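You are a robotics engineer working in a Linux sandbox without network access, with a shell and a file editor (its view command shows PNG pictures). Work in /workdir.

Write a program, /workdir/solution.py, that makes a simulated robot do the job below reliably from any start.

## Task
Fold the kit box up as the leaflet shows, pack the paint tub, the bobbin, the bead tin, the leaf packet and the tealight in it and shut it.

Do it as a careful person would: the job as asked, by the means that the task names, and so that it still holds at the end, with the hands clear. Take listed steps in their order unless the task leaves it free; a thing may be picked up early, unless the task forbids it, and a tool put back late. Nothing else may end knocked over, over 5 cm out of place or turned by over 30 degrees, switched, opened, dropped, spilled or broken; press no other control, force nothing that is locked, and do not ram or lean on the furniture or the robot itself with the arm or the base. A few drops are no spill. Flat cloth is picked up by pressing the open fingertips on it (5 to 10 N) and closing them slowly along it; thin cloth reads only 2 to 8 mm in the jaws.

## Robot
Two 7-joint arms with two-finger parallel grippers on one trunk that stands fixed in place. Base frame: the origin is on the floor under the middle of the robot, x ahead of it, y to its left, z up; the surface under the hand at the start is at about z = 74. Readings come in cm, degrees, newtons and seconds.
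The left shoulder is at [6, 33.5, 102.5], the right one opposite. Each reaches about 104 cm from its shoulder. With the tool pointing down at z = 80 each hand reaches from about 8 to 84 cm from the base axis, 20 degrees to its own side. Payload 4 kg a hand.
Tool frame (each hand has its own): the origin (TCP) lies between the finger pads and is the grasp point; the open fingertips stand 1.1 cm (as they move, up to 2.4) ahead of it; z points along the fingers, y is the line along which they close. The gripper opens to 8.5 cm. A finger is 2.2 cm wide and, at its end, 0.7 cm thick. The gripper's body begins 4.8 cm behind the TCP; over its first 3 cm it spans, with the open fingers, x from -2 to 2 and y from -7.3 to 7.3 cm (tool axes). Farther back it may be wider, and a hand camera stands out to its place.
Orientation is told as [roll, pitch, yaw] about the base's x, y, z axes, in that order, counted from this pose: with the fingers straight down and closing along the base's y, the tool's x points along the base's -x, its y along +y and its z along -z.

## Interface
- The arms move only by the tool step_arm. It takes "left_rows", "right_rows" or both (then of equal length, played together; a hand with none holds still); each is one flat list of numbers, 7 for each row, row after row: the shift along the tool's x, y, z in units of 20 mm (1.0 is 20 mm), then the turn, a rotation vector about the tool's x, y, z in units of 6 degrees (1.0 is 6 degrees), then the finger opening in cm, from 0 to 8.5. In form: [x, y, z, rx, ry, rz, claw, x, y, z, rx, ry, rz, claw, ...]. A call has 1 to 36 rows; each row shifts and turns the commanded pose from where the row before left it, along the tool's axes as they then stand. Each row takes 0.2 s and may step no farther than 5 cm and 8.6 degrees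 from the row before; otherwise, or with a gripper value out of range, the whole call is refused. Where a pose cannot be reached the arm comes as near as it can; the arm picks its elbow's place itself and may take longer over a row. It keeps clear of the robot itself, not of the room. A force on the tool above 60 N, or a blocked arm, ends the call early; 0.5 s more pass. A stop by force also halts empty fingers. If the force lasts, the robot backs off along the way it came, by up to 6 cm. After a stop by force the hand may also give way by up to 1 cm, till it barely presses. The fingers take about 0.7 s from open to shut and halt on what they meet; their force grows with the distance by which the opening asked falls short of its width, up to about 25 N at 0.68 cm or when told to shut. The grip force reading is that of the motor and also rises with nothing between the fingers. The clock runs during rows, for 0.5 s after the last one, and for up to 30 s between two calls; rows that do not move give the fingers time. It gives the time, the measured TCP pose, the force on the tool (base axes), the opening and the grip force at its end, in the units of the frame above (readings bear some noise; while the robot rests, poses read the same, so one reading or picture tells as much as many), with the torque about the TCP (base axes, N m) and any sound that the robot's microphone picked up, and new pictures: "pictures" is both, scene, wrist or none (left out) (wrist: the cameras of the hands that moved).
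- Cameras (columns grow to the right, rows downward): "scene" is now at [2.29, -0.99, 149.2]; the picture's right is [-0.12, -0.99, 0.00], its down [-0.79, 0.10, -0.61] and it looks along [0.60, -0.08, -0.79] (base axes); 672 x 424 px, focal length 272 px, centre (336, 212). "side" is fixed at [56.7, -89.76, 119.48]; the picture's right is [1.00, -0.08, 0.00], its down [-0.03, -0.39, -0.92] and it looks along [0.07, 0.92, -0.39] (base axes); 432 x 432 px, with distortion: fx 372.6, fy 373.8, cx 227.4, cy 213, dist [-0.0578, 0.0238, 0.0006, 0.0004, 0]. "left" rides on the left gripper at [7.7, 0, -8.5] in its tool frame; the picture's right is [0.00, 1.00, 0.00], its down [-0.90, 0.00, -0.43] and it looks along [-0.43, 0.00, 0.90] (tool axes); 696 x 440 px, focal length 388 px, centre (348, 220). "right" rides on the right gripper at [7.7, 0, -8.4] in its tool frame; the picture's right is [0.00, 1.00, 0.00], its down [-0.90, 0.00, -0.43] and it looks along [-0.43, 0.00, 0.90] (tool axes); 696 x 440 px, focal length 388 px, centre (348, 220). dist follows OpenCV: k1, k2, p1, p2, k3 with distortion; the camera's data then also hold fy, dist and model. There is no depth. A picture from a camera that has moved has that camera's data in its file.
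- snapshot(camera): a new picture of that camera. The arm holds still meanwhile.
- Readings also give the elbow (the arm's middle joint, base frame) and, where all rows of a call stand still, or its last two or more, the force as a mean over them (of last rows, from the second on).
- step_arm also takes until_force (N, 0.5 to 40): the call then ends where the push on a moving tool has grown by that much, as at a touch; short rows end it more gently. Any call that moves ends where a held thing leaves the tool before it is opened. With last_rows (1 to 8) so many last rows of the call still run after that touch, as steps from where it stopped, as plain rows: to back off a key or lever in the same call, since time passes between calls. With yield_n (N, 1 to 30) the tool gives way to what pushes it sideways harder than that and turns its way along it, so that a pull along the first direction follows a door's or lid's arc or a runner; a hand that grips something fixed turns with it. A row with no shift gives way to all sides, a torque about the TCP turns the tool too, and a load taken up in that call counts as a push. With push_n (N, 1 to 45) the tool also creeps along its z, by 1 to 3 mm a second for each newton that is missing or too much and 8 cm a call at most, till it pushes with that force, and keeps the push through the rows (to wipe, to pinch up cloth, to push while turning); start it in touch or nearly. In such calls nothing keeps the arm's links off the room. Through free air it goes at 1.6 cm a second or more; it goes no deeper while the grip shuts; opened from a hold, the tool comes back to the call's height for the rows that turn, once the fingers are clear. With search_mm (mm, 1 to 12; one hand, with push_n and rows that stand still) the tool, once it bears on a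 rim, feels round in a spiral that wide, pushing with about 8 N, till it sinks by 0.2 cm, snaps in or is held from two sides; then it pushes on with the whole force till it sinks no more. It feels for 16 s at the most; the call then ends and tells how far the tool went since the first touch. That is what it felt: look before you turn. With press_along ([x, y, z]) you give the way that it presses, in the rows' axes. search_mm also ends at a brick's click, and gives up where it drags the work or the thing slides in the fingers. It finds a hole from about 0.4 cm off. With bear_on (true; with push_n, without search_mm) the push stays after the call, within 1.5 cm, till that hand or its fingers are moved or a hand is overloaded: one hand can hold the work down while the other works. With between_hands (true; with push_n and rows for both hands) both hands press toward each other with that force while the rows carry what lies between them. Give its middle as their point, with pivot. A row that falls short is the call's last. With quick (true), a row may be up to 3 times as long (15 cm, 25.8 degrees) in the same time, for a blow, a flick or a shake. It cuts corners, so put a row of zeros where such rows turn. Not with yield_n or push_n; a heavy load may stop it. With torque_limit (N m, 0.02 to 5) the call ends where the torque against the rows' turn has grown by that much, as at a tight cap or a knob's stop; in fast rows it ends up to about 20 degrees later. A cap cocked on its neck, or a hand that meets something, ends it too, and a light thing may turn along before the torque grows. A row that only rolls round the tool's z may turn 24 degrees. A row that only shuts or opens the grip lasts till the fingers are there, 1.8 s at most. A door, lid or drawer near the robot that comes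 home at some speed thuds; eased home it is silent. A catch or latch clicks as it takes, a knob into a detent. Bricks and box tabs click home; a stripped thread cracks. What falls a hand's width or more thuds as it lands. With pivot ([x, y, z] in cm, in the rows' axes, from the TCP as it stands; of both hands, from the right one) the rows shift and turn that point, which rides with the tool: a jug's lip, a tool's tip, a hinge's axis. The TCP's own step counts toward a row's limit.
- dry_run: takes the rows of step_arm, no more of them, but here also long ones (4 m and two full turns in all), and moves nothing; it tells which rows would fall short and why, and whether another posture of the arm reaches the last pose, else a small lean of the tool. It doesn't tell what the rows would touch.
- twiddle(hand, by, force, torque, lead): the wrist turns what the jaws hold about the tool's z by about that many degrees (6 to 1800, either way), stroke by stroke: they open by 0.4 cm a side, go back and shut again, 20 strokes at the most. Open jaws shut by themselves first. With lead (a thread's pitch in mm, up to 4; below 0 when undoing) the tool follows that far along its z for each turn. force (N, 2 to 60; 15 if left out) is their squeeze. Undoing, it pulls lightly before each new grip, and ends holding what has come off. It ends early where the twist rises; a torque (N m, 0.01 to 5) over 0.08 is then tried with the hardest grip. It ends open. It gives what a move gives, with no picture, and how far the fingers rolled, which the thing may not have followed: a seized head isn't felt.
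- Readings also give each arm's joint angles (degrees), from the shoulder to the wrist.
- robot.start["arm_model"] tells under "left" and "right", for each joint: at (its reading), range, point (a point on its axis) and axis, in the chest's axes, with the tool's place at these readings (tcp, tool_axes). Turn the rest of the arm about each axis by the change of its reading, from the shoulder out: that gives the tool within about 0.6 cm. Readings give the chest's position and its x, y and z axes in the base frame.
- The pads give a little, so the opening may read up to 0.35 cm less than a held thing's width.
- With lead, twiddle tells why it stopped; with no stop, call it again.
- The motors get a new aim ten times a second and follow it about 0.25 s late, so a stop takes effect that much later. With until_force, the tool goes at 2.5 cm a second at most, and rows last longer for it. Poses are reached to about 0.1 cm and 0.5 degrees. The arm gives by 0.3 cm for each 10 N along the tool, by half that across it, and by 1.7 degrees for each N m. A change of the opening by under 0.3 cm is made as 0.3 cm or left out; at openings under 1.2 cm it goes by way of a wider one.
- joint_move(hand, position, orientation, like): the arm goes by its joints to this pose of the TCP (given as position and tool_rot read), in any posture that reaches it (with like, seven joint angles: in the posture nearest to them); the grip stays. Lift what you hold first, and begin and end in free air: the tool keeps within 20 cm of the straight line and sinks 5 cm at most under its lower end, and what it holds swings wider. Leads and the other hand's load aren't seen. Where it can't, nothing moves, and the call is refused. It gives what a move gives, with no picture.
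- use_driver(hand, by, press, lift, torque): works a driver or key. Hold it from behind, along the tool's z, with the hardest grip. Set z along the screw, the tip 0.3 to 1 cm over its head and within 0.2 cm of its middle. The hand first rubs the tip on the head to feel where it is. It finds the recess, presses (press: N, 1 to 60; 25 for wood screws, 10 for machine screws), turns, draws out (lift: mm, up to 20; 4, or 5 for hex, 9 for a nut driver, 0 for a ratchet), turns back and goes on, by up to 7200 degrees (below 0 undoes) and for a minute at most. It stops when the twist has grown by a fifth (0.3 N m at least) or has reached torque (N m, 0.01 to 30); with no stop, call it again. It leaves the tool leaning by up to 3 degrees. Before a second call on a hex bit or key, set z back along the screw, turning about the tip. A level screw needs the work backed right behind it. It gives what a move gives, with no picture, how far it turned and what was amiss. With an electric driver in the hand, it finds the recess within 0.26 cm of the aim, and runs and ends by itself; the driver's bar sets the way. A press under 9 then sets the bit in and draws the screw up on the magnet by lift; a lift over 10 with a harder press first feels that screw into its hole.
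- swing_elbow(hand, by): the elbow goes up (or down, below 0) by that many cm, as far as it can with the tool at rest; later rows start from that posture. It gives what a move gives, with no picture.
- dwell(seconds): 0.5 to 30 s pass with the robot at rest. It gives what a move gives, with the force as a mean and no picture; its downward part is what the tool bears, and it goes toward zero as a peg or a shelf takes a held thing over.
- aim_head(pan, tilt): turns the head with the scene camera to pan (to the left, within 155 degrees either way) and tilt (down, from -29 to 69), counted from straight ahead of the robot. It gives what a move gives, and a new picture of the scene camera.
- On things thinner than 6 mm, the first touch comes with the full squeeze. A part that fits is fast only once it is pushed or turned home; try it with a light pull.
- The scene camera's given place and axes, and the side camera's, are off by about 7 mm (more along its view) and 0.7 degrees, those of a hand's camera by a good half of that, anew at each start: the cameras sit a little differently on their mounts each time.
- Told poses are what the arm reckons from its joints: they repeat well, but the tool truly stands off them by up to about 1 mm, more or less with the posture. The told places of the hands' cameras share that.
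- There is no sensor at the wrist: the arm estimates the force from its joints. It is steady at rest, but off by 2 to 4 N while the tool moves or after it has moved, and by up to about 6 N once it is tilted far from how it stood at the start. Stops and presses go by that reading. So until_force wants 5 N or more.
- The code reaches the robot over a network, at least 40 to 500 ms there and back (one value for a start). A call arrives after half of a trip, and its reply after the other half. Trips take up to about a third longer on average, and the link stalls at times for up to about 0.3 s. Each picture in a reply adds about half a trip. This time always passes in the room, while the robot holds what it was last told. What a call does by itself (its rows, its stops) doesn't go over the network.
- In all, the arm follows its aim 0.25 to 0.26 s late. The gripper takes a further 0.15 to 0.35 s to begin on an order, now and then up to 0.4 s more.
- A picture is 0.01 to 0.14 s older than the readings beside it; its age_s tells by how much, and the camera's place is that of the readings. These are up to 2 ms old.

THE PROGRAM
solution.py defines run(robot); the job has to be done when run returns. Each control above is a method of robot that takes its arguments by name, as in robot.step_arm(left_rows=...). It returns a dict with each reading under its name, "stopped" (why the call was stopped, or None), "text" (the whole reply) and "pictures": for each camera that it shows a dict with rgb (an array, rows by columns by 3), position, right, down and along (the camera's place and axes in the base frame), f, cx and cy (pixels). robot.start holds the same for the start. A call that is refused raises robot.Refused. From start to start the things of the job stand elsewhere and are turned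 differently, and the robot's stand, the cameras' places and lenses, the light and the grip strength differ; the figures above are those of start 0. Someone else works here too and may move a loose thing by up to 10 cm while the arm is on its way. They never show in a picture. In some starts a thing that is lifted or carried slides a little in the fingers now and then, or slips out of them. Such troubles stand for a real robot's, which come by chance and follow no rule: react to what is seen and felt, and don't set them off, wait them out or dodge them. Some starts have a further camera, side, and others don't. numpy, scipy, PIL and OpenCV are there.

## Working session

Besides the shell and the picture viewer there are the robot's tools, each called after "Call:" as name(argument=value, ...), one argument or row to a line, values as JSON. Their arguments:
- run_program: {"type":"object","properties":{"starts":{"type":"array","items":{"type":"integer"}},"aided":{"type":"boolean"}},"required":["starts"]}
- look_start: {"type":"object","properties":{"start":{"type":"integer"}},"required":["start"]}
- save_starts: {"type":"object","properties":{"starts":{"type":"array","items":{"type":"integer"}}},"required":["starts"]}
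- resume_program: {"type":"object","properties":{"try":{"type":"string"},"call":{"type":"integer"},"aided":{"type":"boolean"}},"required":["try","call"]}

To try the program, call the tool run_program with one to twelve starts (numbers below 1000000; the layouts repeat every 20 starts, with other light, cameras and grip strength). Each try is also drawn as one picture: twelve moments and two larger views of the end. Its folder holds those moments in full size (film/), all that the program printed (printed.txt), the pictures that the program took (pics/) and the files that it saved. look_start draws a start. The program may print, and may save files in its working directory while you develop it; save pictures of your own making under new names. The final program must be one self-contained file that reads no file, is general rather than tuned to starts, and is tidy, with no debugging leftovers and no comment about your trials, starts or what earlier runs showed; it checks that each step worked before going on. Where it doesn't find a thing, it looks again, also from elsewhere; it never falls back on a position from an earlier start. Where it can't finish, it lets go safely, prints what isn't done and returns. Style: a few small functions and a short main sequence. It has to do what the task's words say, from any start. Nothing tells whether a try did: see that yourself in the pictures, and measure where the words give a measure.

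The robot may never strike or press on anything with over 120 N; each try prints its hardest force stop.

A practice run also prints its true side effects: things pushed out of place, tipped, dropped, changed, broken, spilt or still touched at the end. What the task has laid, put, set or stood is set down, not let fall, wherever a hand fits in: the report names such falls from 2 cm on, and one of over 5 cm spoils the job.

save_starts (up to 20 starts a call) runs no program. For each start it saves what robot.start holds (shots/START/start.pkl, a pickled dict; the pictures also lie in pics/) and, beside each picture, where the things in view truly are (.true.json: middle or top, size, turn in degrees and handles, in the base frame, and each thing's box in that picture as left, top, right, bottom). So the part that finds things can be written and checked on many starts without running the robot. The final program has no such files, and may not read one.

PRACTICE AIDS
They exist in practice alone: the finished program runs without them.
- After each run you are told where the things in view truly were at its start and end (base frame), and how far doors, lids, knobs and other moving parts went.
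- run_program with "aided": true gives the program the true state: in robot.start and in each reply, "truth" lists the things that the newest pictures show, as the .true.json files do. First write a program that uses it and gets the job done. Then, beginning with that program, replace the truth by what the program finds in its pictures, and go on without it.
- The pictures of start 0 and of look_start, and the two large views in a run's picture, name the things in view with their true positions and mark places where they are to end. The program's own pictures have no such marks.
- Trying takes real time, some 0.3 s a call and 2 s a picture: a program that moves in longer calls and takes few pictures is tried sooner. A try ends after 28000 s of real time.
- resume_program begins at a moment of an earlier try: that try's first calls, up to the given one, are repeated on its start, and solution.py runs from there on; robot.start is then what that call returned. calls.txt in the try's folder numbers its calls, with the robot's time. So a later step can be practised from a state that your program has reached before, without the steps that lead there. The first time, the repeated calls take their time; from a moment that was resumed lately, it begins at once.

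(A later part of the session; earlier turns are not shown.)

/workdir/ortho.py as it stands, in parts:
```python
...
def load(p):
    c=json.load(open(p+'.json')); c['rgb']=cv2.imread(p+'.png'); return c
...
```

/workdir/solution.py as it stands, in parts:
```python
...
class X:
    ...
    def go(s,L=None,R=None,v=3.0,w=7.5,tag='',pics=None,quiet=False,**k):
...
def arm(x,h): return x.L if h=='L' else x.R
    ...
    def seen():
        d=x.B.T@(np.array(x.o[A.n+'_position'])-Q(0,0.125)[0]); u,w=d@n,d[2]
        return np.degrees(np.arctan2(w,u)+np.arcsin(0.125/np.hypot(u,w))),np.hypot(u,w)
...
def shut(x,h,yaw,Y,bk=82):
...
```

View /workdir/v/a.png

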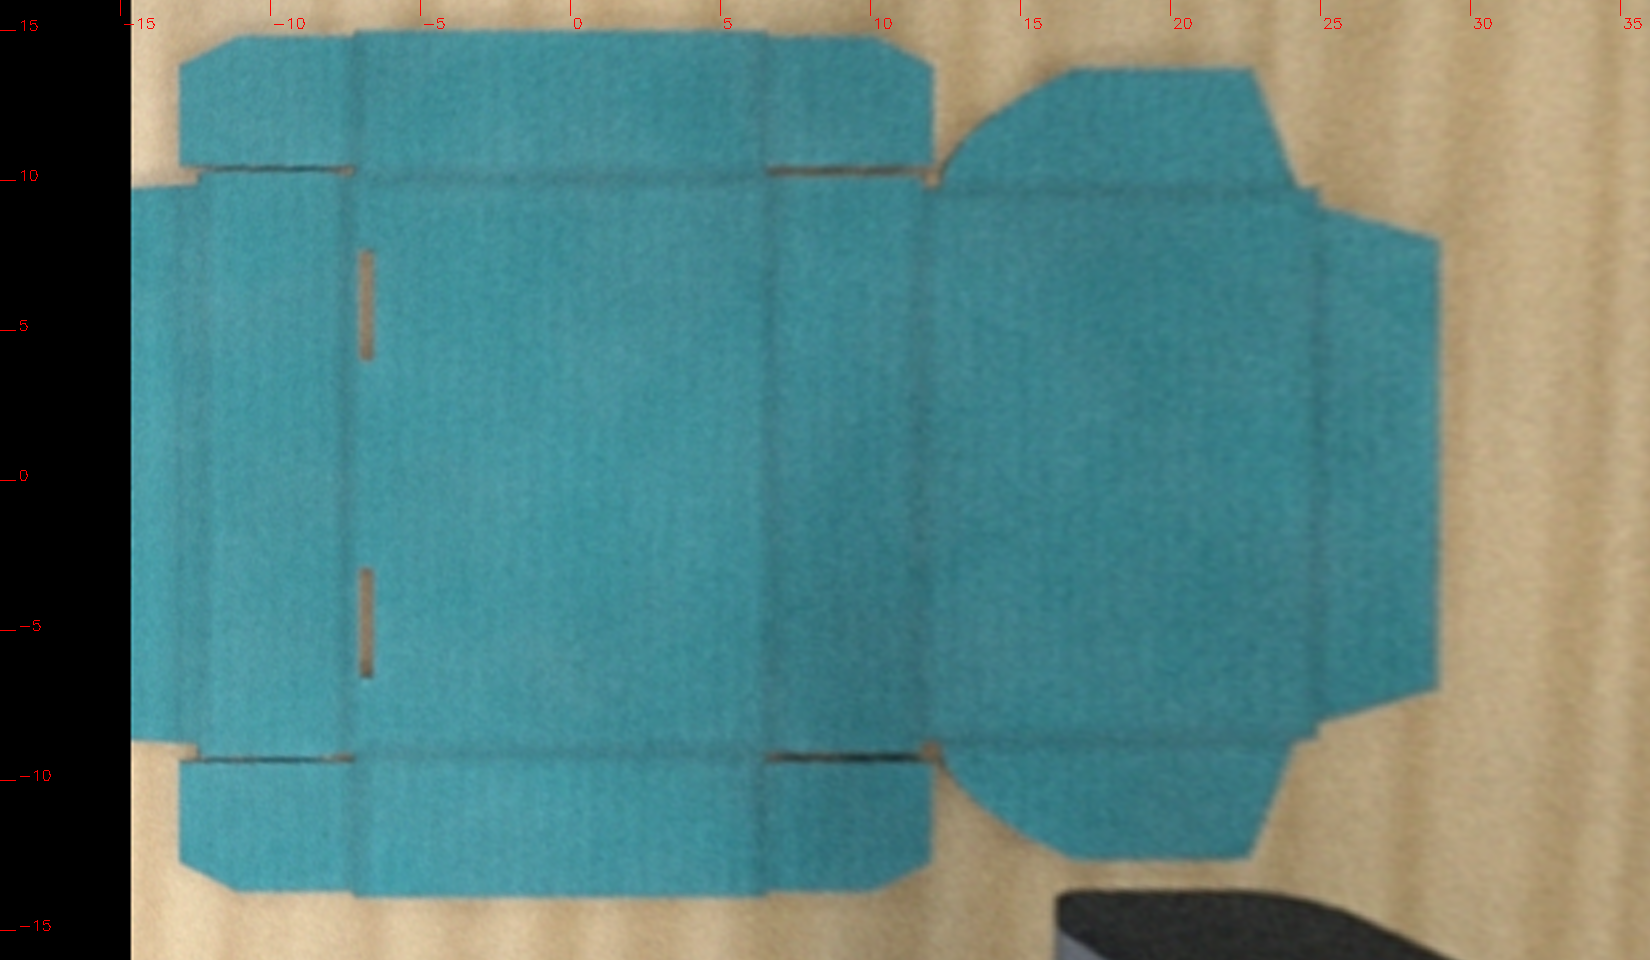

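```bash
cd /workdir
cat > sol.py <<'E'
"""Fold the kit box as its leaflet shows, pack the five goods in it and shut it.

Lengths are in cm and angles in degrees. Poses are given in the box's frame: the origin lies on the table under
the middle of the box's floor, x points to the lid, y to the left and z up.
"""
import re
from collections import namedtuple
from contextlib import contextmanager

import cv2
import numpy as np
from scipy.optimize import least_squares
from scipy.spatial.transform import Rotation

# The robot
DOWN = np.diag([-1.0, 1.0, -1.0])
LEFT_SHOULDER = np.array([6.0, 33.5, 102.5])
WRIST_REACH = (27.0, 72.0)
FINGER = 1.1                # half of a finger's width
CAMERA_DOUBT = {"scene": [0.7, 0.7, 1.2, 0.7, 0.7, 0.7], "left": [0.4] * 6, "right": [0.4] * 6}

# The box
CARD = 0.25
WALL = 5.1                  # height of the finished walls
FLOOR_X, FLOOR_Y = 7.15, 9.65
LID_WORK_X = 41.0           # with the box this near, the far end of its lid is in reach
PACKING_X = 45.5            # with the box this near, a finger gets behind the open lid

# Rims of the card's left half, each from front to back, and their height
RIMS = {
    "front": ([[(-17.4, 0.0), (-17.4, 3.2)], [(-17.2, 8.9), (-12.8, 9.3)]], CARD),
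    "side": ([[(-12.55, 10.2), (-12.55, 13.3), (-10.7, 14.3), (-7.0, 14.3)], [(-6.7, 14.5), (6.7, 14.5)],
              [(7.0, 14.3), (10.7, 14.3), (12.55, 13.3), (12.55, 10.6)]], CARD),
    "wing": ([[(13.6, 10.7), (15.2, 12.05), (17.15, 13.2), (23.2, 13.2), (24.6, 9.5)]], CARD),
    "flap": ([[(25.5, 8.6), (29.4, 7.5), (29.4, 0.0)]], CARD),
    "tray foot": ([[(-7.28, 0.0), (-7.28, 9.0)]], 0.0),
    "tray top": ([[(-5.5, 9.53), (5.5, 9.53)]], 4.97),
}

# size: across the grip and along it; grip: height of the fingertips; place: x, y and the hand's yaw in the box
Good = namedtuple("Good", "name size height grip place")
GOODS = [
    Good("paint tub", (3.6, 3.6), 3.0, 1.4, (-1.3, 6.2, 90)),
    Good("bobbin", (4.0, 4.0), 2.4, 0.9, (3.3, -2.7, 180)),
    Good("bead tin", (4.6, 4.6), 2.2, 0.8, (3.0, 3.7, 180)),
    Good("leaf packet", (3.6, 5.6), 2.0, 0.6, (-1.9, 0.0, 180)),
    Good("tealight", (3.8, 3.8), 1.9, 0.6, (-0.7, -6.1, 90)),
]
Spot = namedtuple("Spot", "x y z yaw")


class Trouble(Exception):
    """A step did not work."""


# ---------------------------------------------------------------- geometry

def unit(angle):
    return np.array([np.cos(np.radians(angle)), np.sin(np.radians(angle))])


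def turn(x=0.0, y=0.0, z=0.0):
    return Rotation.from_rotvec([x, y, z], degrees=True).as_matrix()


def tool_axes(yaw, lean_x=0.0, lean_y=0.0):
    """Fingers down and turned by yaw, then the hand's body leant towards +x and +y."""
    return turn(-lean_y, lean_x) @ turn(z=yaw) @ DOWN


def tool_angles(axes, near_yaw):
    """The inverse of tool_axes."""
    up = -axes[:, 2]
    slope = max(np.hypot(*up[:2]), 1e-9)
    lean = np.degrees(np.arctan2(slope, up[2])) * up[:2] / slope
    rest = tool_axes(0, *lean).T @ axes
    yaw = np.degrees(np.arctan2(rest[0, 1], rest[0, 0]))
    return near_yaw + (yaw - near_yaw + 180) % 360 - 180, *lean


def tip_length(gap):
    """How far the fingertips stand ahead of the TCP."""
    return np.sqrt(5.749 ** 2 - (gap / 2 - 0.55) ** 2) - 3.3


def pose(x, y, z, yaw, lean_x=0.0, lean_y=0.0, gap=0.0, touch=(0.0, 0.0)):
    """The pose that puts the fingertips' point `touch` (tool x and y) at x, y, z."""
    tip = np.array([x, y, z]) - tool_axes(yaw, lean_x, lean_y)[:, :2] @ touch
    return np.array([*tip, yaw, lean_x, lean_y, gap])


def shifted(goal, x=0.0, y=0.0, z=0.0):
    return goal + [x, y, z, 0, 0, 0, 0]


def about_back_crease(points, tilt):
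    crease = np.array([FLOOR_X, 0, CARD / 2])
    return crease + (points - crease) @ turn(y=tilt).T


class Box:
    """Where the box lies in the base frame."""

    def __init__(self, x, y, yaw, table):
        self.x, self.y, self.yaw, self.table = x, y, yaw, table
        self.origin, self.axes = np.array([x, y, table]), turn(z=yaw)

    def world(self, points):
        return self.origin + np.asarray(points) @ self.axes.T

    def local(self, points):
        return (np.asarray(points) - self.origin) @ self.axes


# ---------------------------------------------------------------- hands

class Hand:
    """One arm. It keeps the commanded pose, since rows count from there."""

    def __init__(self, cell, name, side):
        self.cell, self.name, self.side = cell, name, side
        self.yaw, self.gap = 0.0, min(float(self.read("grip_width")), 8.5)
        self.sync()

    def read(self, what):
        return np.array(self.cell.reading[f"{self.name}_{what}"])

    def force(self):
        return self.read("contact_force") @ self.cell.box.axes

    def sync(self):
        self.tcp = self.read("position")
        self.axes = Rotation.from_euler("xyz", self.read("tool_rot"), degrees=True).as_matrix() @ DOWN

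    def aim(self, gap=None):
        """The commanded pose."""
        box, gap = self.cell.box, self.gap if gap is None else gap
        tip = box.local(self.tcp + self.axes[:, 2] * tip_length(gap))
        return np.array([*tip, *tool_angles(box.axes.T @ self.axes, self.yaw), gap])

    def lag(self):
        """How far the hand stays behind its aim."""
        return (self.tcp - self.read("position")) @ self.cell.box.axes

    def row(self, goal):
        axes = self.cell.box.axes @ tool_axes(*goal[3:6])
        tcp = self.cell.box.world(goal[:3]) - axes[:, 2] * tip_length(goal[6])
        shift = (tcp - self.tcp) @ self.axes / 2
        twist = Rotation.from_matrix(self.axes.T @ axes).as_rotvec(degrees=True) / 6
        self.tcp, self.axes, self.yaw, self.gap = tcp, axes, goal[3], goal[6]
        return [float(value) for value in (*shift, *twist, goal[6])]

    def move(self, *goals, step=3.0, twist=7.5, **options):
        """Go through the poses. Returns False where until_force ended the move."""
        path, rows = [], []
        for goal in goals:
            start = self.aim(goal[6])
            way = goal - start
            count = max(np.linalg.norm(way[:3]) / step, (abs(way[3]) + np.hypot(*way[4:6])) / twist, 0.5)
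            for between in np.linspace(start, goal, int(np.ceil(count - 1e-6)) + 1)[1:]:
                path.append(between)
                rows.append(self.row(between))
        for first in range(0, len(rows), 36):
            reply = self.cell.call("step_arm", **{self.name + "_rows": sum(rows[first:first + 36], [])}, **options)
            stop = reply["stopped"] or ""
            if stop or "out of reach" in reply["text"]:
                self.yaw = path[first][3] + (path[min(first + 35, len(path) - 1)][3] - path[first][3]) / 2
                self.cell.left.sync()
                self.cell.right.sync()
                if "left the tool" in stop:
                    done = first + int(re.search(r"row (\d+)", stop).group(1))
                    return self.move(*path[done - 1:], **options)
                if "changed by" in stop:
                    return False
                raise Trouble(f"the {self.name} hand could not move on: {stop or 'out of reach'}")
        return True

    def touch(self, goal, force=5, step=0.2):
        """Go towards a pose till something is met, and tell whether it was."""
        return not self.move(goal, step=step, until_force=force)

    def grip(self, gap):
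        self.move(self.aim(gap))

    def reach(self, goal, height):
        """Go to a pose by way of the given height."""
        start = self.aim()
        self.move(shifted(start, z=max(height - start[2], 0)), shifted(goal, z=max(height - goal[2], 0)), goal)

    def press(self, goal, force):
        """Bear down on a point till release."""
        inward = LEFT_SHOULDER[:2] * [1, self.side] - self.tcp[:2]
        ease = 0.011 * force * inward / np.linalg.norm(inward) @ self.cell.box.axes[:2, :2]
        rows = [shifted(goal, *(share * ease)) for share in (0, 0, 0, 0, 0.5, 1, 1)]
        self.move(*rows, push_n=force, bear_on=True, press_along=list(-self.axes[2]))
        self.sync()

    def release(self):
        self.move(shifted(self.aim(), z=6))
        self.sync()

    def park(self, x=0.0, yaw=None, height=12.0):
        self.reach(pose(x, 19 * self.side, height, self.yaw if yaw is None else yaw, 0, 10 * self.side), height)


# ---------------------------------------------------------------- eyes

def rim_marks(rims):
    """Points along the rims, as (name, side) pairs name them, and the way out of the card at each."""
    points, normals = [], []
    for name, side in rims:
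        lines, z = RIMS[name]
        for line in map(np.array, lines):
            for a, b in zip(line, line[1:]):
                length = np.linalg.norm(b - a)
                for x, y in np.linspace(a, b, int(length / 0.5) + 2)[1:-1]:
                    points.append((x, y * side, z))
                    normals.append(((a[1] - b[1]) / length, (b[0] - a[0]) / length * side, 0))
    return np.array(points), np.array(normals)


def both(*names):
    return {(name, side) for name in names for side in (1, -1)}


class View:
    """A picture and the place of its camera, set right by the camera's mounting error."""

    def __init__(self, name, picture, error):
        self.name, self.picture = name, picture
        self.rgb = np.ascontiguousarray(picture["rgb"], np.uint8)
        red, _, blue = np.moveaxis(self.rgb.astype(np.float32), 2, 0)
        self.teal = np.clip(0.5 + 2.5 * (blue - red - 4) / (blue + red + 20), 0, 1)
        self.centre = np.array([picture["cx"], picture["cy"]]) - 0.5
        self.correct(error)

    def correct(self, error):
        axes = np.column_stack([self.picture[key] for key in ("right", "down", "along")])
        self.position, self.axes = self.picture["position"] + axes @ error[:3], axes @ turn(*error[3:])

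    def project(self, points):
        ahead = (points - self.position) @ self.axes
        return self.centre + self.picture["f"] * ahead[..., :2] / np.maximum(ahead[..., 2:], 1e-3)

    def on_plane(self, pixels, z):
        rays = np.insert((pixels - self.centre) / self.picture["f"], 2, 1, axis=-1) @ self.axes.T
        return self.position + rays * ((z - self.position[2]) / rays[..., 2])[..., None]

    def sample(self, image, points, outside=np.nan):
        """The image's values at a two-dimensional array of points."""
        pixels = np.clip(self.project(points), -1e4, 1e4).astype(np.float32)
        return cv2.remap(image, pixels, None, cv2.INTER_LINEAR, borderValue=outside)

    def find_rims(self, box, points, normals, span):
        """Pixels where the card ends within span of the marks, and which marks they belong to."""
        steps = np.linspace(-span - 0.6, span + 0.6, int((span + 0.6) * 40) + 1)
        teal = self.sample(self.teal, box.world(points[:, None] + steps[:, None] * normals[:, None]))
        ends = (teal[:, :-1] >= 0.5) & (teal[:, 1:] < 0.5) & (abs(steps[:-1]) <= span)
        best = np.where(ends, abs(steps[:-1]), np.inf).argmin(1)
        before, after = (teal[np.arange(len(best)), np.clip(best + k, 0, len(steps) - 1)] for k in (0, 1))
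        clear = np.array([row[max(k - 12, 0):k + 1].max() - row[k:k + 12].min() for row, k in zip(teal, best)])
        good = ends.any(1) & (clear > 0.7)
        offset = steps[best[good]] + 0.05 * (before[good] - 0.5) / (before[good] - after[good])
        return self.project(box.world(points[good] + offset[:, None] * normals[good])), good


class Cell:
    """The robot, and what it knows of the box and of its cameras."""

    def __init__(self, robot):
        self.robot, self.reading = robot, robot.start
        self.box = Box(0.0, 0.0, 0.0, 74.0)
        self.rims = both("front", "side", "wing", "flap")
        self.errors = {name: np.zeros(6) for name in CAMERA_DOUBT}
        self.clicks = 0
        self.left, self.right = Hand(self, "left", 1), Hand(self, "right", -1)

    def call(self, control, **arguments):
        self.reading = getattr(self.robot, control)(**arguments)
        self.clicks += "".join(re.findall(r"heard:.*", self.reading["text"])).count("click")
        return self.reading

    def look(self, *cameras):
        return [View(name, self.robot.snapshot(camera=name)["pictures"][name], self.errors[name])
                for name in cameras]

    def search(self, views):
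        """Place the box roughly, within 12 cm of where it was thought to be."""
        points, normals = rim_marks(self.rims)
        shifts = np.mgrid[-12:13, -12:13, 0:1].reshape(3, -1).T[:, None]
        best = []
        for yaw in range(-32, 33, 4):
            box = Box(self.box.x, self.box.y, yaw, self.box.table)
            inner, outer = box.world(points - normals) + shifts, box.world(points + normals) + shifts
            score = sum(np.nansum(v.sample(v.teal, inner) - v.sample(v.teal, outer), axis=1) for v in views)
            best.append((score.max(), *(box.origin + shifts[score.argmax(), 0])[:2], yaw))
        self.box = Box(*max(best)[1:], self.box.table)

    def fit(self, views, spans, calibrate=False):
        """Fit the box, and on request the cameras too, to the rims seen. Tells how well it is pinned down."""
        points, normals = rim_marks(self.rims)
        names = list(CAMERA_DOUBT) if calibrate else []

        def adopt(values):
            self.box = Box(*values[:3], self.box.table)
            self.errors.update(zip(names, values[3:].reshape(-1, 6)))
            for view in views:
                view.correct(self.errors[view.name])

        def misfit(values):
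            adopt(values)
            gaps = [((self.box.local(view.on_plane(pixels, self.box.table + points[good, 2])) - points[good])
                     * normals[good]).sum(1) for view, (pixels, good) in zip(views, found)]
            doubts = [0.1 * self.errors[name] / CAMERA_DOUBT[name] for name in names]
            return np.concatenate([*gaps, *doubts, 0.05 * (values[:3] - start[:3])])

        for span in spans:
            found = [view.find_rims(self.box, points, normals, span) for view in views]
            start = np.concatenate([[self.box.x, self.box.y, self.box.yaw], *(self.errors[n] for n in names)])
            gaps = misfit(least_squares(misfit, start, loss="cauchy", f_scale=span / 5).x)
        ways = np.concatenate([normals[good] for _, good in found])
        return (ways[abs(gaps[:len(ways)]) < 0.2, :2] ** 2).sum(0).min()

    def track(self):
        """Look where the box is now. Returns how far it has moved."""
        before = self.box
        views = self.look("scene", "left", "right")
        if self.fit(views, (1.0, 0.4)) < 20:
            self.box = before
            self.search(views)
            if self.fit(views, (1.5, 0.8, 0.4)) < 10:
                self.box = before
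                raise Trouble("the box is not to be seen")
        return np.linalg.norm(self.box.origin - before.origin)


def find_blank(cell):
    """Find the flat box with the head camera."""
    for pan in (0, -40, 40):
        cell.call("aim_head", pan=pan, tilt=57)
        view, = cell.look("scene")
        count, _, stats, centres = cv2.connectedComponentsWithStats((view.teal > 0.9).astype(np.uint8))
        for label in np.argsort(-stats[1:, cv2.CC_STAT_AREA])[:2] + 1:
            x, y, _ = view.on_plane(centres[label], cell.box.table)
            cell.box = Box(x - 4, y, 0, cell.box.table)
            cell.search([view])
            if cell.fit([view], (2.0, 1.0)) > 15:
                return
    raise Trouble("the flat box is not to be seen")


def survey(cell):
    """Find the box, feel the table's height, and learn from views all round how the cameras sit."""
    for hand in (cell.left, cell.right):
        hand.move(pose(45, 38 * hand.side, 24, 0))
    find_blank(cell)
    cell.call("aim_head", pan=float(np.degrees(np.arctan2(cell.box.y + 5, cell.box.x))), tilt=58)
    views = cell.look("scene")
    cell.right.reach(pose(0, -2, 2.5, 0), 16)
    if not cell.right.touch(pose(0, -2, -2, 0)):
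        raise Trouble("no table was felt under the box")
    cell.box = Box(cell.box.x, cell.box.y, cell.box.yaw, cell.box.table + cell.right.aim()[2] - CARD)
    for hand in (cell.right, cell.left):
        for yaw, x in ((0, -2), (90, 0), (180, 0), (270, 4)):
            hand.reach(pose(x, 6 * hand.side, 18, yaw * hand.side, -5, 17 * hand.side), 16)
            views += cell.look(hand.name)
        hand.park()
    cell.fit(views, (2.5, 1.2, 0.6, 0.4), calibrate=True)


# ---------------------------------------------------------------- folding

@contextmanager
def held_down(cell, hand, goal, force):
    """Hold the box to the table with one finger."""
    cell.track()
    for _ in range(3):
        hand.reach(shifted(goal, z=1), max(goal[2] + 4, 9))
        hand.press(shifted(goal, z=0.8), force)
        if cell.track() < 1 and hand.force()[2] > force / 2:
            break
        hand.release()
    else:
        raise Trouble("the box could not be held down")
    yield
    hand.release()
    hand.park(goal[0])


class Panel:
    """A flat panel, worked with the side of a finger at one point of its crease."""

    def __init__(self, name, crease, outward, length, yaw, lean_x=0.0):
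        self.name, self.crease, self.outward = name, np.array(crease, float), np.array(outward, float)
        self.length, self.yaw, self.lean_x = length, yaw, lean_x
        self.table = 0.0

    def pose(self, out, up, lean=0.0):
        face = -FINGER * round(tool_axes(self.yaw)[:2, 0] @ self.outward)
        lean_x, lean_y = lean * self.outward + (self.lean_x, 0)
        x, y = self.crease + out * self.outward
        return pose(x, y, self.table + up, self.yaw, lean_x, lean_y, touch=(face, 0))

    def pushing(self, angle):
        """The pose in which the finger holds the panel at this angle."""
        (cos, sin), under = unit(angle), 0.85
        if angle < 90:
            r = self.length - np.interp(angle, [40, 80], [0.4, 0])
            return self.pose(r * cos + CARD / 2 * sin, max(0.25, CARD / 2 + r * sin - under))
        r = self.length - under
        lean = np.interp(angle, [90, 130], [0, 15])
        return self.pose(r * cos + CARD / 2 * sin, CARD / 2 + r * sin - CARD / 2 * cos, lean)


def pry(hand, panel, extra=0.0):
    """Drag a panel's free edge up by friction, so that it stays ajar."""
    length = panel.length
    for bite in (0.75, 0.9, 1.0):
        panel.table = 0.0
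        hand.reach(panel.pose(length + 0.7, 0.7), 8)
        if not hand.touch(panel.pose(length + 0.7, -0.6)):
            raise Trouble(f"no table was felt beside the {panel.name}")
        panel.table = hand.aim()[2]
        met = hand.touch(panel.pose(length - 1.0, 0), force=7)
        miss = (hand.aim() - panel.pose(length, 0))[:2] @ panel.outward
        if met and abs(miss) < 0.5:
            arc = [(length - bite) * unit(a) + (miss, extra * min(a / 20, 1)) for a in (0, *np.linspace(0, 50, 15))]
            hand.move(*(panel.pose(*point) for point in arc), step=0.5)
            lifted = hand.force()[:2] @ panel.outward > 4.5
            out, up = length * unit(50)
            hand.move(panel.pose(out + 1, up + extra + 0.5), panel.pose(length + 0.6, up - 0.5), step=1.5)
            if lifted:
                return
        hand.reach(panel.pose(length + 0.7, 10), 10)
        hand.cell.track()
    raise Trouble(f"the {panel.name} would not come off the table")


def fold(hand, panel, angle):
    """Pry a panel up and bend it to this angle; it springs back by a good third of that."""
    pry(hand, panel)
    hand.move(panel.pose(panel.length + 0.6, 0.25), step=1.5)
    hand.move(*(panel.pushing(a) for a in (15, *np.linspace(15, angle, int(angle / 5)))), step=0.5)
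    for _ in range(3):
        hand.move(*[shifted(panel.pushing(angle), *np.clip(hand.lag(), -1, 1))] * 3, step=0.3)
    back = [panel.pushing(a) for a in np.linspace(angle, 90, 7)]
    hand.move(*back, panel.pose(2.5, panel.length), panel.pose(2.5, panel.length + 3), step=1)
    hand.move(panel.pose(1, 12))
    hand.cell.look(hand.name)


def side_panel(hand):
    return Panel(f"{hand.name} side", (0, FLOOR_Y * hand.side), (0, hand.side), 4.85, 270 * hand.side)


def floor_hold(cell, hand):
    return held_down(cell, hand, pose(0, 5 * hand.side, CARD, 270 * hand.side, 0, 22 * hand.side), 28)


def fold_sides(cell):
    for hand, holder in ((cell.right, cell.left), (cell.left, cell.right)):
        with floor_hold(cell, holder):
            fold(hand, side_panel(hand), 148)
            cell.rims -= {("side", hand.side)}
            hand.park()


def fold_ear(hand, end):
    """Swing the front (-1) or back (1) ear far inwards, so that it comes to rest square to its side."""
    def pushing(angle):
        cos, sin = unit(angle)
        off = CARD / 2 + 0.8 * abs(sin) + FINGER * abs(cos)
        x, y = 6.85 + 4.2 * cos + off * sin, FLOOR_Y + 0.4 - 4.2 * sin + off * cos
        return pose(x * end, y * hand.side, 2.3, 270 * hand.side, min(-8 * end, 0), 10 * hand.side)

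    hand.reach(pushing(-55), 8)
    hand.move(*map(pushing, np.linspace(-55, 162, 22)), *[pushing(162)] * 8, step=1)
    hand.move(*map(pushing, np.linspace(162, 70, 7)), step=2)


def fold_ears(cell):
    for hand, holder in ((cell.left, cell.right), (cell.right, cell.left)):
        side = side_panel(hand)
        with floor_hold(cell, holder):
            fold_ear(hand, -1)
            fold_ear(hand, 1)
            hand.reach(side.pose(2.8, 4), 8)
            hand.move(*[side.pose(0.05, 4)] * 3, side.pose(1.5, 4), step=0.5)
            hand.reach(side.pose(1, 12), 12)
            cell.look(hand.name)
            hand.park()


FRONT_Y = 4.5               # where the left hand works on the front wall


def inner_wall_point(wall, bend, r):
    """x and z on the inner wall's back, r from its crease, with the front wall up and the rest bent on."""
    point = 4.85 * unit(wall) + 0.75 * unit(wall + 0.75 * bend) + r * unit(wall + bend)
    out, up = point + CARD / 2 * unit(wall + bend - 90)
    return -FLOOR_X - out, CARD / 2 + up


def raise_front(cell):
    """Stand the front wall up and start the two creases at its top."""
    hand = cell.left

    def finger(x, z):
        return pose(x, FRONT_Y, z, 0, touch=(-FINGER, 0))

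    def at_edge(wall, bend):
        x, z = inner_wall_point(wall, bend, 4.65)
        return finger(x + 0.4, z - np.interp(wall, [35, 55], [1.2, 1.6]))

    def at_back(wall, bend, r):
        return finger(*inner_wall_point(wall, bend, r))

    pry(hand, Panel("front wall", (-12, FRONT_Y), (-1, 0), 5.4, 0), extra=0.5)
    cell.rims -= both("front")
    cell.track()
    hand.move(finger(-18.5, 3), finger(-18.5, 0.3))
    hand.move(finger(-16.7, 0.3), step=0.5)
    hand.move(*(at_edge(*state) for state in ((2, 20), (5, 27), (9, 33), (14, 38))),
              *(at_edge(wall, 40) for wall in range(20, 61, 5)),
              *(at_back(wall, 40, 2.9) for wall in range(65, 96, 5)), step=1)
    hand.move(*(at_back(92, bend, np.interp(bend, [40, 70], [2.9, 3.6])) for bend in range(45, 76, 5)),
              *[at_back(92, 75, 3.6)] * 10, step=0.5)
    hand.move(at_back(92, 40, 3.4), at_back(70, 35, 3.4), at_back(40, 20, 3.4), finger(-17, 11), step=1.5)


def roll_inner_wall(cell):
    """Roll the inner wall down with one finger, while the other backs the front wall."""
    hand, r = cell.left, 4.0
    wide = r + 1.5

    def far_finger(x, z, gap=wide, thickness=0.7):
        return pose(x, FRONT_Y, z, 90, gap=gap, touch=(0, -gap / 2 - thickness))

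    def hanging(angle):
        cos, sin = unit(angle)
        x = -6.42 + r * sin + CARD / 2 * cos
        z = np.interp(angle, [50, 90], [4.75, 5.1]) - r * cos + CARD / 2 * sin
        return far_finger(x, z, x + np.interp(angle, [40, 70], [7.35, 7.95]), 0)

    hand.reach(far_finger(-15, 11), 11)
    cell.track()
    hand.move(far_finger(-14, 7.5))
    hand.move(*(far_finger(*inner_wall_point(wall, 35, 2.9)) for wall in range(45, 96, 5)),
              *(far_finger(*inner_wall_point(92, bend, np.interp(bend, [40, 85], [2.9, r + 0.6])))
                for bend in range(40, 86, 5)), step=1)
    hand.move(*map(hanging, range(88, 19, -4)), step=0.5)


def lock_front(cell):
    """Pinch and rock the two walls together, then press on their top till the tabs click into the floor."""
    hand, clicks = cell.left, cell.clicks

    def pinching(lean, width, gap=0.0):
        return pose(-7.3, FRONT_Y, 1.2, 90, -lean, gap=gap, touch=(0, width / 2))

    for _ in range(3):
        hand.move(*[pinching(0, 2.0)] * 3)
        for rock in range(6):
            for lean in (6, -3):
                hand.move(*[pinching(lean, hand.read("grip_width"))] * 2, twist=1.5)
            if rock > 1 and hand.read("grip_width") < 1.1:
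                break
        hand.grip(3)
        hand.reach(pose(-6.3, FRONT_Y, 9, 90, gap=3), 9)
        hand.grip(0)
        hand.move(pose(-6.3, FRONT_Y, WALL + 0.9, 90))
        hand.press(pose(-6.3, FRONT_Y, WALL + 0.7, 90), 18)
        hand.release()
        if cell.clicks > clicks:
            return
        hand.grip(6)
        hand.move(pose(-5.5, FRONT_Y, 9, 90, gap=6))
        hand.move(pose(-5.5, FRONT_Y, 1.2, 90, gap=6), step=0.5, until_force=12)
        hand.move(pinching(0, 3.0, 3.0), step=0.5)
    raise Trouble("the inner wall's tabs did not click")


def fold_front(cell):
    cell.left.park(-12, 0)
    with held_down(cell, cell.right, pose(4, 2, CARD, -180, 15, -22), 28):
        raise_front(cell)
        roll_inner_wall(cell)
        lock_front(cell)


def pinch_front(hand, goal):
    """Take the front wall between the fingers, coming along the tool's axis."""
    away = -8 * tool_axes(*goal[3:6])[:, 2]
    wide = goal + [0, 0, 0, 0, 0, 0, 6]
    hand.reach(shifted(wide, *away), 12)
    hand.move(wide, step=1.5)
    hand.move(goal, goal)
    hand.grip(0)
    if not 0.6 < hand.read("grip_width") < 1.4:
        raise Trouble("the front wall is not between the fingers")


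def slide_box(cell, goal, x):
    """Slide the pinched box to this distance from the robot, square to it, and let it go."""
    hand = cell.left
    cell.box = Box(x, cell.box.y, 0, cell.box.table)
    hand.move(goal, step=1, twist=2)
    hand.grip(4)
    hand.move(shifted(hand.aim(), *(-8 * tool_axes(*goal[3:6])[:, 2])), step=2)


def fold_back(cell):
    """Bend the back wall's crease by tipping the tray up over it, while the lid is held flat."""
    hand, wall = cell.right, pose(-6.78, FRONT_Y, 2, 90)

    def pushing(tilt, bite=0.55):
        return pose(*about_back_crease(np.array([-7.3 + bite, -1, 2.2]), tilt), 0, touch=(-FINGER, 0))

    cell.track()
    pinch_front(cell.left, wall)
    slide_box(cell, wall, LID_WORK_X)
    cell.left.park(8, 270)
    hand.park(-4, 0)
    with lid_hold(cell, cell.left, 1.5):
        hand.reach(pushing(0, -1.2), 9)
        hand.move(pushing(0, 0), pushing(0), *map(pushing, range(0, 21, 2)), step=0.5)
        hand.move(*map(pushing, range(24, 93, 4)), *[pushing(92)] * 10, step=1)
        hand.move(*(pushing(tilt, 0.3) for tilt in range(88, 55, -4)), pushing(56, -1), pushing(56, -4), step=1)
        hand.park(0, height=20)
        cell.look("scene", "right")


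def lid_hold(cell, hand, y):
    return held_down(cell, hand, pose(18.5, y, CARD, 270 * hand.side, 0, 25 * hand.side), 35)


def fold_lid_edges(cell):
    """The flap stays springy, since it is what holds the lid shut; the wings are to stand square."""
    cell.right.park(20, 0)
    for hand, holder, y in ((cell.right, cell.left, 1.5), (cell.left, cell.right, -3)):
        with lid_hold(cell, holder, y):
            if hand is cell.right:
                hand.move(pose(27, -12, 10, 0))
                fold(hand, Panel("lid's flap", (25.4, 0), (1, 0), 4.0, 0), 100)
                cell.rims -= both("flap")
                hand.park(20, -270)
            fold(hand, Panel(f"{hand.name} wing", (19.5, 9.2 * hand.side), (0, hand.side), 4.05, 270 * hand.side,
                             -10), 156)
            cell.rims -= {("wing", hand.side)}
            hand.park(19)


def set_tray_down(cell):
    """Rock the tray back on to its floor, which lifts the lid."""
    def pinching(tilt):
        axes = turn(y=tilt) @ tool_axes(90, 0, 40)
        return pose(*about_back_crease(np.array([-6.78, 3, 2.6]), tilt), *tool_angles(axes, 90))

    hand, tilt = cell.left, 39
    hand.park(8, 90, 20)
    pinch_front(hand, pinching(tilt))
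    hand.move(*map(pinching, np.linspace(tilt, 0, 9)), step=1.5, twist=4)
    slide_box(cell, pinching(0), PACKING_X)
    cell.rims = both("tray foot", "tray top")
    hand.park(-2, 0)
    cell.track()


# ---------------------------------------------------------------- packing

def spot_good(cell, good, views):
    return None


def find_good(cell, good):
    """Look for a good from where the hand is, and then from other places."""
    for lookout in (None, (-4, 28), (-4, 5), (10, 38), (-12, 18)):
        if lookout:
            cell.left.reach(pose(*lookout, 22, 0, 0, 15), 22)
        spot = spot_good(cell, good, cell.look("left", "scene"))
        if spot:
            return spot
    raise Trouble(f"the {good.name} is not to be seen")


def in_box(spot):
    return abs(spot.x) < FLOOR_X - 1.5 and abs(spot.y) < FLOOR_Y - 1.5


def holding(good, x, y, z, yaw, lean, gap):
    """The hand on a good that stands at x, y, z; it leans about the line of its grip, away from its camera."""
    return pose(x, y, z + good.grip, yaw, *(lean * unit(yaw)), gap=gap)


def choose_grip(cell, good, spot):
    """The yaw and the least lean with which the hand gets both to the good and to its place."""
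    def reached(x, y, yaw, lean):
        wrists = [cell.box.world([x, y, z] - 33.4 * tool_axes(yaw, *(lean * unit(yaw)))[:, 2]) for z in (1, 9)]
        return all(WRIST_REACH[0] < np.linalg.norm(wrist - LEFT_SHOULDER) < WRIST_REACH[1] for wrist in wrists)

    round_good = good.size[0] == good.size[1]
    yaws = range(0, 271, 15) if round_good else [(spot.yaw + 20) % 180 - 20 + half for half in (0, 180)]
    for lean in (0, 8, 16, 24, 32):
        for yaw in sorted(yaws, key=lambda yaw: abs(yaw - good.place[2])):
            if reached(spot.x, spot.y, yaw, lean) and reached(*good.place, lean):
                return yaw, lean
    raise Trouble(f"the {good.name} is out of reach")


def carry(cell, good, spot):
    """Try once to take a good to its place in the box."""
    hand, width, high = cell.left, good.size[0], WALL + 1.3
    yaw, lean = choose_grip(cell, good, spot)
    hand.reach(holding(good, spot.x, spot.y, high + 1, yaw, lean, width + 2.4), 10)
    near = spot_good(cell, good, cell.look("left"))
    if not near or np.hypot(near.x - spot.x, near.y - spot.y) > 2.5:
        return
    hand.move(holding(good, near.x, near.y, near.z + good.height, yaw, lean, width + 2.4))
    if hand.touch(holding(good, *near[:3], yaw, lean, width + 2.4), force=7, step=0.5):
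        return
    hand.grip(width - 1)
    x, y, place_yaw = good.place
    for goal in ((near.x, near.y, high, yaw), (x, 17, high, place_yaw), (x, y, high, place_yaw)):
        if abs(hand.read("grip_width") - width) > 0.7:
            return
        hand.move(holding(good, *goal, lean, width - 1), step=2)
    hand.touch(holding(good, x, y, CARD, place_yaw, lean, width - 1), force=6, step=0.5)
    hand.grip(width + 0.6)


def pack_goods(cell):
    cell.right.park(8, -180, 16)
    for good in GOODS:
        for _ in range(5):
            spot = find_good(cell, good)
            if in_box(spot):
                break
            carry(cell, good, spot)
            cell.left.move(shifted(cell.left.aim(), z=max(11 - cell.left.aim()[2], 0)), step=1.5)
        else:
            raise Trouble(f"the {good.name} could not be packed")


# ---------------------------------------------------------------- shutting

def lid_point(wall, bend, r, flap=0.0, flap_r=0.0):
    """x and z on the lid's outside, with the back wall up and the lid and its flap bent on by these angles."""
    lid = wall + bend
    point = 4.95 * unit(wall) + r * unit(lid) + flap_r * unit(lid + flap) + CARD / 2 * unit(lid + flap - 90)
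    return point + (FLOOR_X, CARD / 2)


def tuck_flap(cell):
    """Push the lid over from behind, slide on over its edge, and bend the flap in behind the front wall."""
    hand = cell.right

    def finger(point, face, y=FRONT_Y):
        return pose(point[0], y, point[1], -180, 0, -15, touch=(face * FINGER, 0))

    def behind(wall, bend):
        if wall + bend < 90:
            return finger(lid_point(wall, bend, 13.4) - (0, 2.1), -1, 0)
        return finger(lid_point(wall, bend, 11.3) + (0, 0.2), -1, np.interp(wall + bend, [100, 150], [0, FRONT_Y]))

    hand.reach(shifted(behind(22, 0), y=-14), 12)
    hand.move(behind(22, 0))
    hand.move(*(behind(wall, max(0, wall / 3 - 15)) for wall in range(25, 77, 3)),
              *(behind(min(90, 70.5 + bend / 2), bend) for bend in range(15, 61, 5)), step=1)
    hand.move(*(finger(lid_point(90, 65, 13.3, 53, r) + (0, 0.2), 1) for r in (0, 2)), step=0.7)
    hand.move(finger((-6.1, 8.6), 1), finger((-5.3, 7.7), 1), finger((-5.4, 6.6), 1), step=0.4)
    if hand.force()[2] < 12:
        hand.move(finger((-5.8, 5.6), 1), step=0.4)
    tucked = hand.force()[2] < 12
    hand.move(*[shifted(hand.aim(), x=-1.3, z=0.1)] * 3, step=0.4)
    hand.reach(finger((-8.5, 13), 0), 13)
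    return tucked


def shut_box(cell):
    hand = cell.right
    cell.left.park(-8, 0)
    with held_down(cell, cell.left, pose(-7.5, 8.3, WALL, 0, 0, 40), 22):
        if not tuck_flap(cell):
            raise Trouble("the flap did not go in")
    hand.reach(pose(-3.5, 0, 8, -180), 13)
    hand.touch(pose(-3.5, 0, WALL, -180), force=10, step=0.3)
    hand.park(-3, -270, 9)
    cell.look("right", "scene")


# ---------------------------------------------------------------- the job

def let_go(cell):
    """Set down what a hand holds, and lift both hands clear."""
    for hand in (cell.left, cell.right):
        try:
            hand.sync()
            if hand.read("finger_force") > 10 and hand.read("grip_width") > 0.5:
                if hand.read("grip_width") > 3:
                    hand.touch(shifted(hand.aim(), z=-hand.aim()[2]), force=6, step=0.5)
                hand.grip(min(hand.read("grip_width") + 1.5, 8.5))
            hand.move(shifted(hand.aim(), z=max(18 - hand.aim()[2], 0)), step=1.5)
        except (Trouble, cell.robot.Refused) as trouble:
            print(f"While letting go: {trouble}.")


STEPS = [survey, fold_sides, fold_ears, fold_front, fold_back, fold_lid_edges, set_tray_down, pack_goods, shut_box]


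def run(robot):
    cell = Cell(robot)
    for index, step in enumerate(STEPS):
        try:
            step(cell)
        except (Trouble, robot.Refused) as trouble:
            print(f"Stopped: {trouble}.")
            print("Not done:", ", ".join(rest.__name__.replace("_", " ") for rest in STEPS[index:]))
            let_go(cell)
            return
    print("The box is folded, packed and shut.")
E
cat > tv1.py <<'E'
import pickle,json,glob,sys,time,numpy as np
from sol import *
np.set_printoptions(precision=2,suppress=True,linewidth=200)
class Fake:
    def __init__(s,st): s.start=st
    def snapshot(s,camera): return s.start
    def aim_head(s,**k): return s.start
for i in range(20):
    st=pickle.load(open(f'shots/{i}/start.pkl','rb')); d=json.load(open(f'shots/{i}/pics/000_scene.true.json')); d=d if isinstance(d,list) else d['things']
    c=[t for t in d if t['name']=='kit box'][0]['centre']
    cell=Cell(Fake(st)); t=time.time()
    try: find_blank(cell)
    except Trouble as e: print(i,e); continue
    a=np.array([cell.box.x-c[0],cell.box.y-c[1],cell.box.yaw]); q0=cell.fit(cell.look('scene'),(0.4,))
    q=cell.fit(cell.look('scene','left','right'),(2.5,1.2,.6,.4),True)
    print(i,a,round(q0),np.array([cell.box.x-c[0],cell.box.y-c[1],cell.box.yaw]),round(q),round(time.time()-t,1))
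E
python3 tv1.py
```

```text
0 [0.2  1.25 0.11] 46 [-0.53  0.17  0.07] 161 0.4
1 [-0.14  0.49 -0.11] 20 [-0.46 -0.13  0.15] 159 0.4
2 [ 1.26  1.58 -0.43] 39 [-0.63  0.09 -0.23] 169 0.5
3 [ 0.12 -0.32  0.35] 42 [-0.27 -0.23 -0.09] 186 0.5
4 [ 0.78 -0.18 -0.03] 39 [-0.45  0.43  0.06] 187 0.5
5 [0.27 0.08 0.32] 48 [-0.19 -0.45  0.06] 159 0.4
6 [ 0.33 -0.56  0.38] 53 [-0.39  0.05  0.28] 195 0.5
7 [ 1.03  0.35 -0.14] 46 [-0.3   0.04  0.14] 177 0.4
8 [-0.36 -0.93 -0.09] 66 [-0.49  0.05  0.21] 189 0.4
9 [ 1.34  0.39 -0.33] 43 [-0.02 -0.17  0.23] 178 0.5
10 [-0.72 -0.82 -0.3 ] 73 [-0.65  0.03  0.19] 176 0.4
11 [0.86 0.97 0.61] 45 [-0.49 -0.06  0.53] 167 0.5
12 [-0.91  0.43 -0.39] 78 [-0.75  0.24 -0.26] 174 0.5
13 [-2.93 -0.15 -0.64] 41 [-0.68 -0.03  0.27] 179 0.5
14 [ 0.5  -0.35  0.13] 84 [-0.45 -0.12  0.11] 142 0.4
15 [ 1.9  -1.08  0.22] 43 [-0.22  0.14  0.23] 170 0.4
16 [-0.57  0.57  0.02] 78 [-0.32  0.04  0.11] 175 0.3
17 [-0.25 -0.14  0.21] 77 [-0.34  0.19  0.26] 152 0.4
18 [ 1.69 -1.4  -0.78] 43 [-0.12  0.1   0.53] 185 0.4
19 [-0.64 -2.25  0.04] 57 [-0.67 -0.05  0.05] 183 0.4
```

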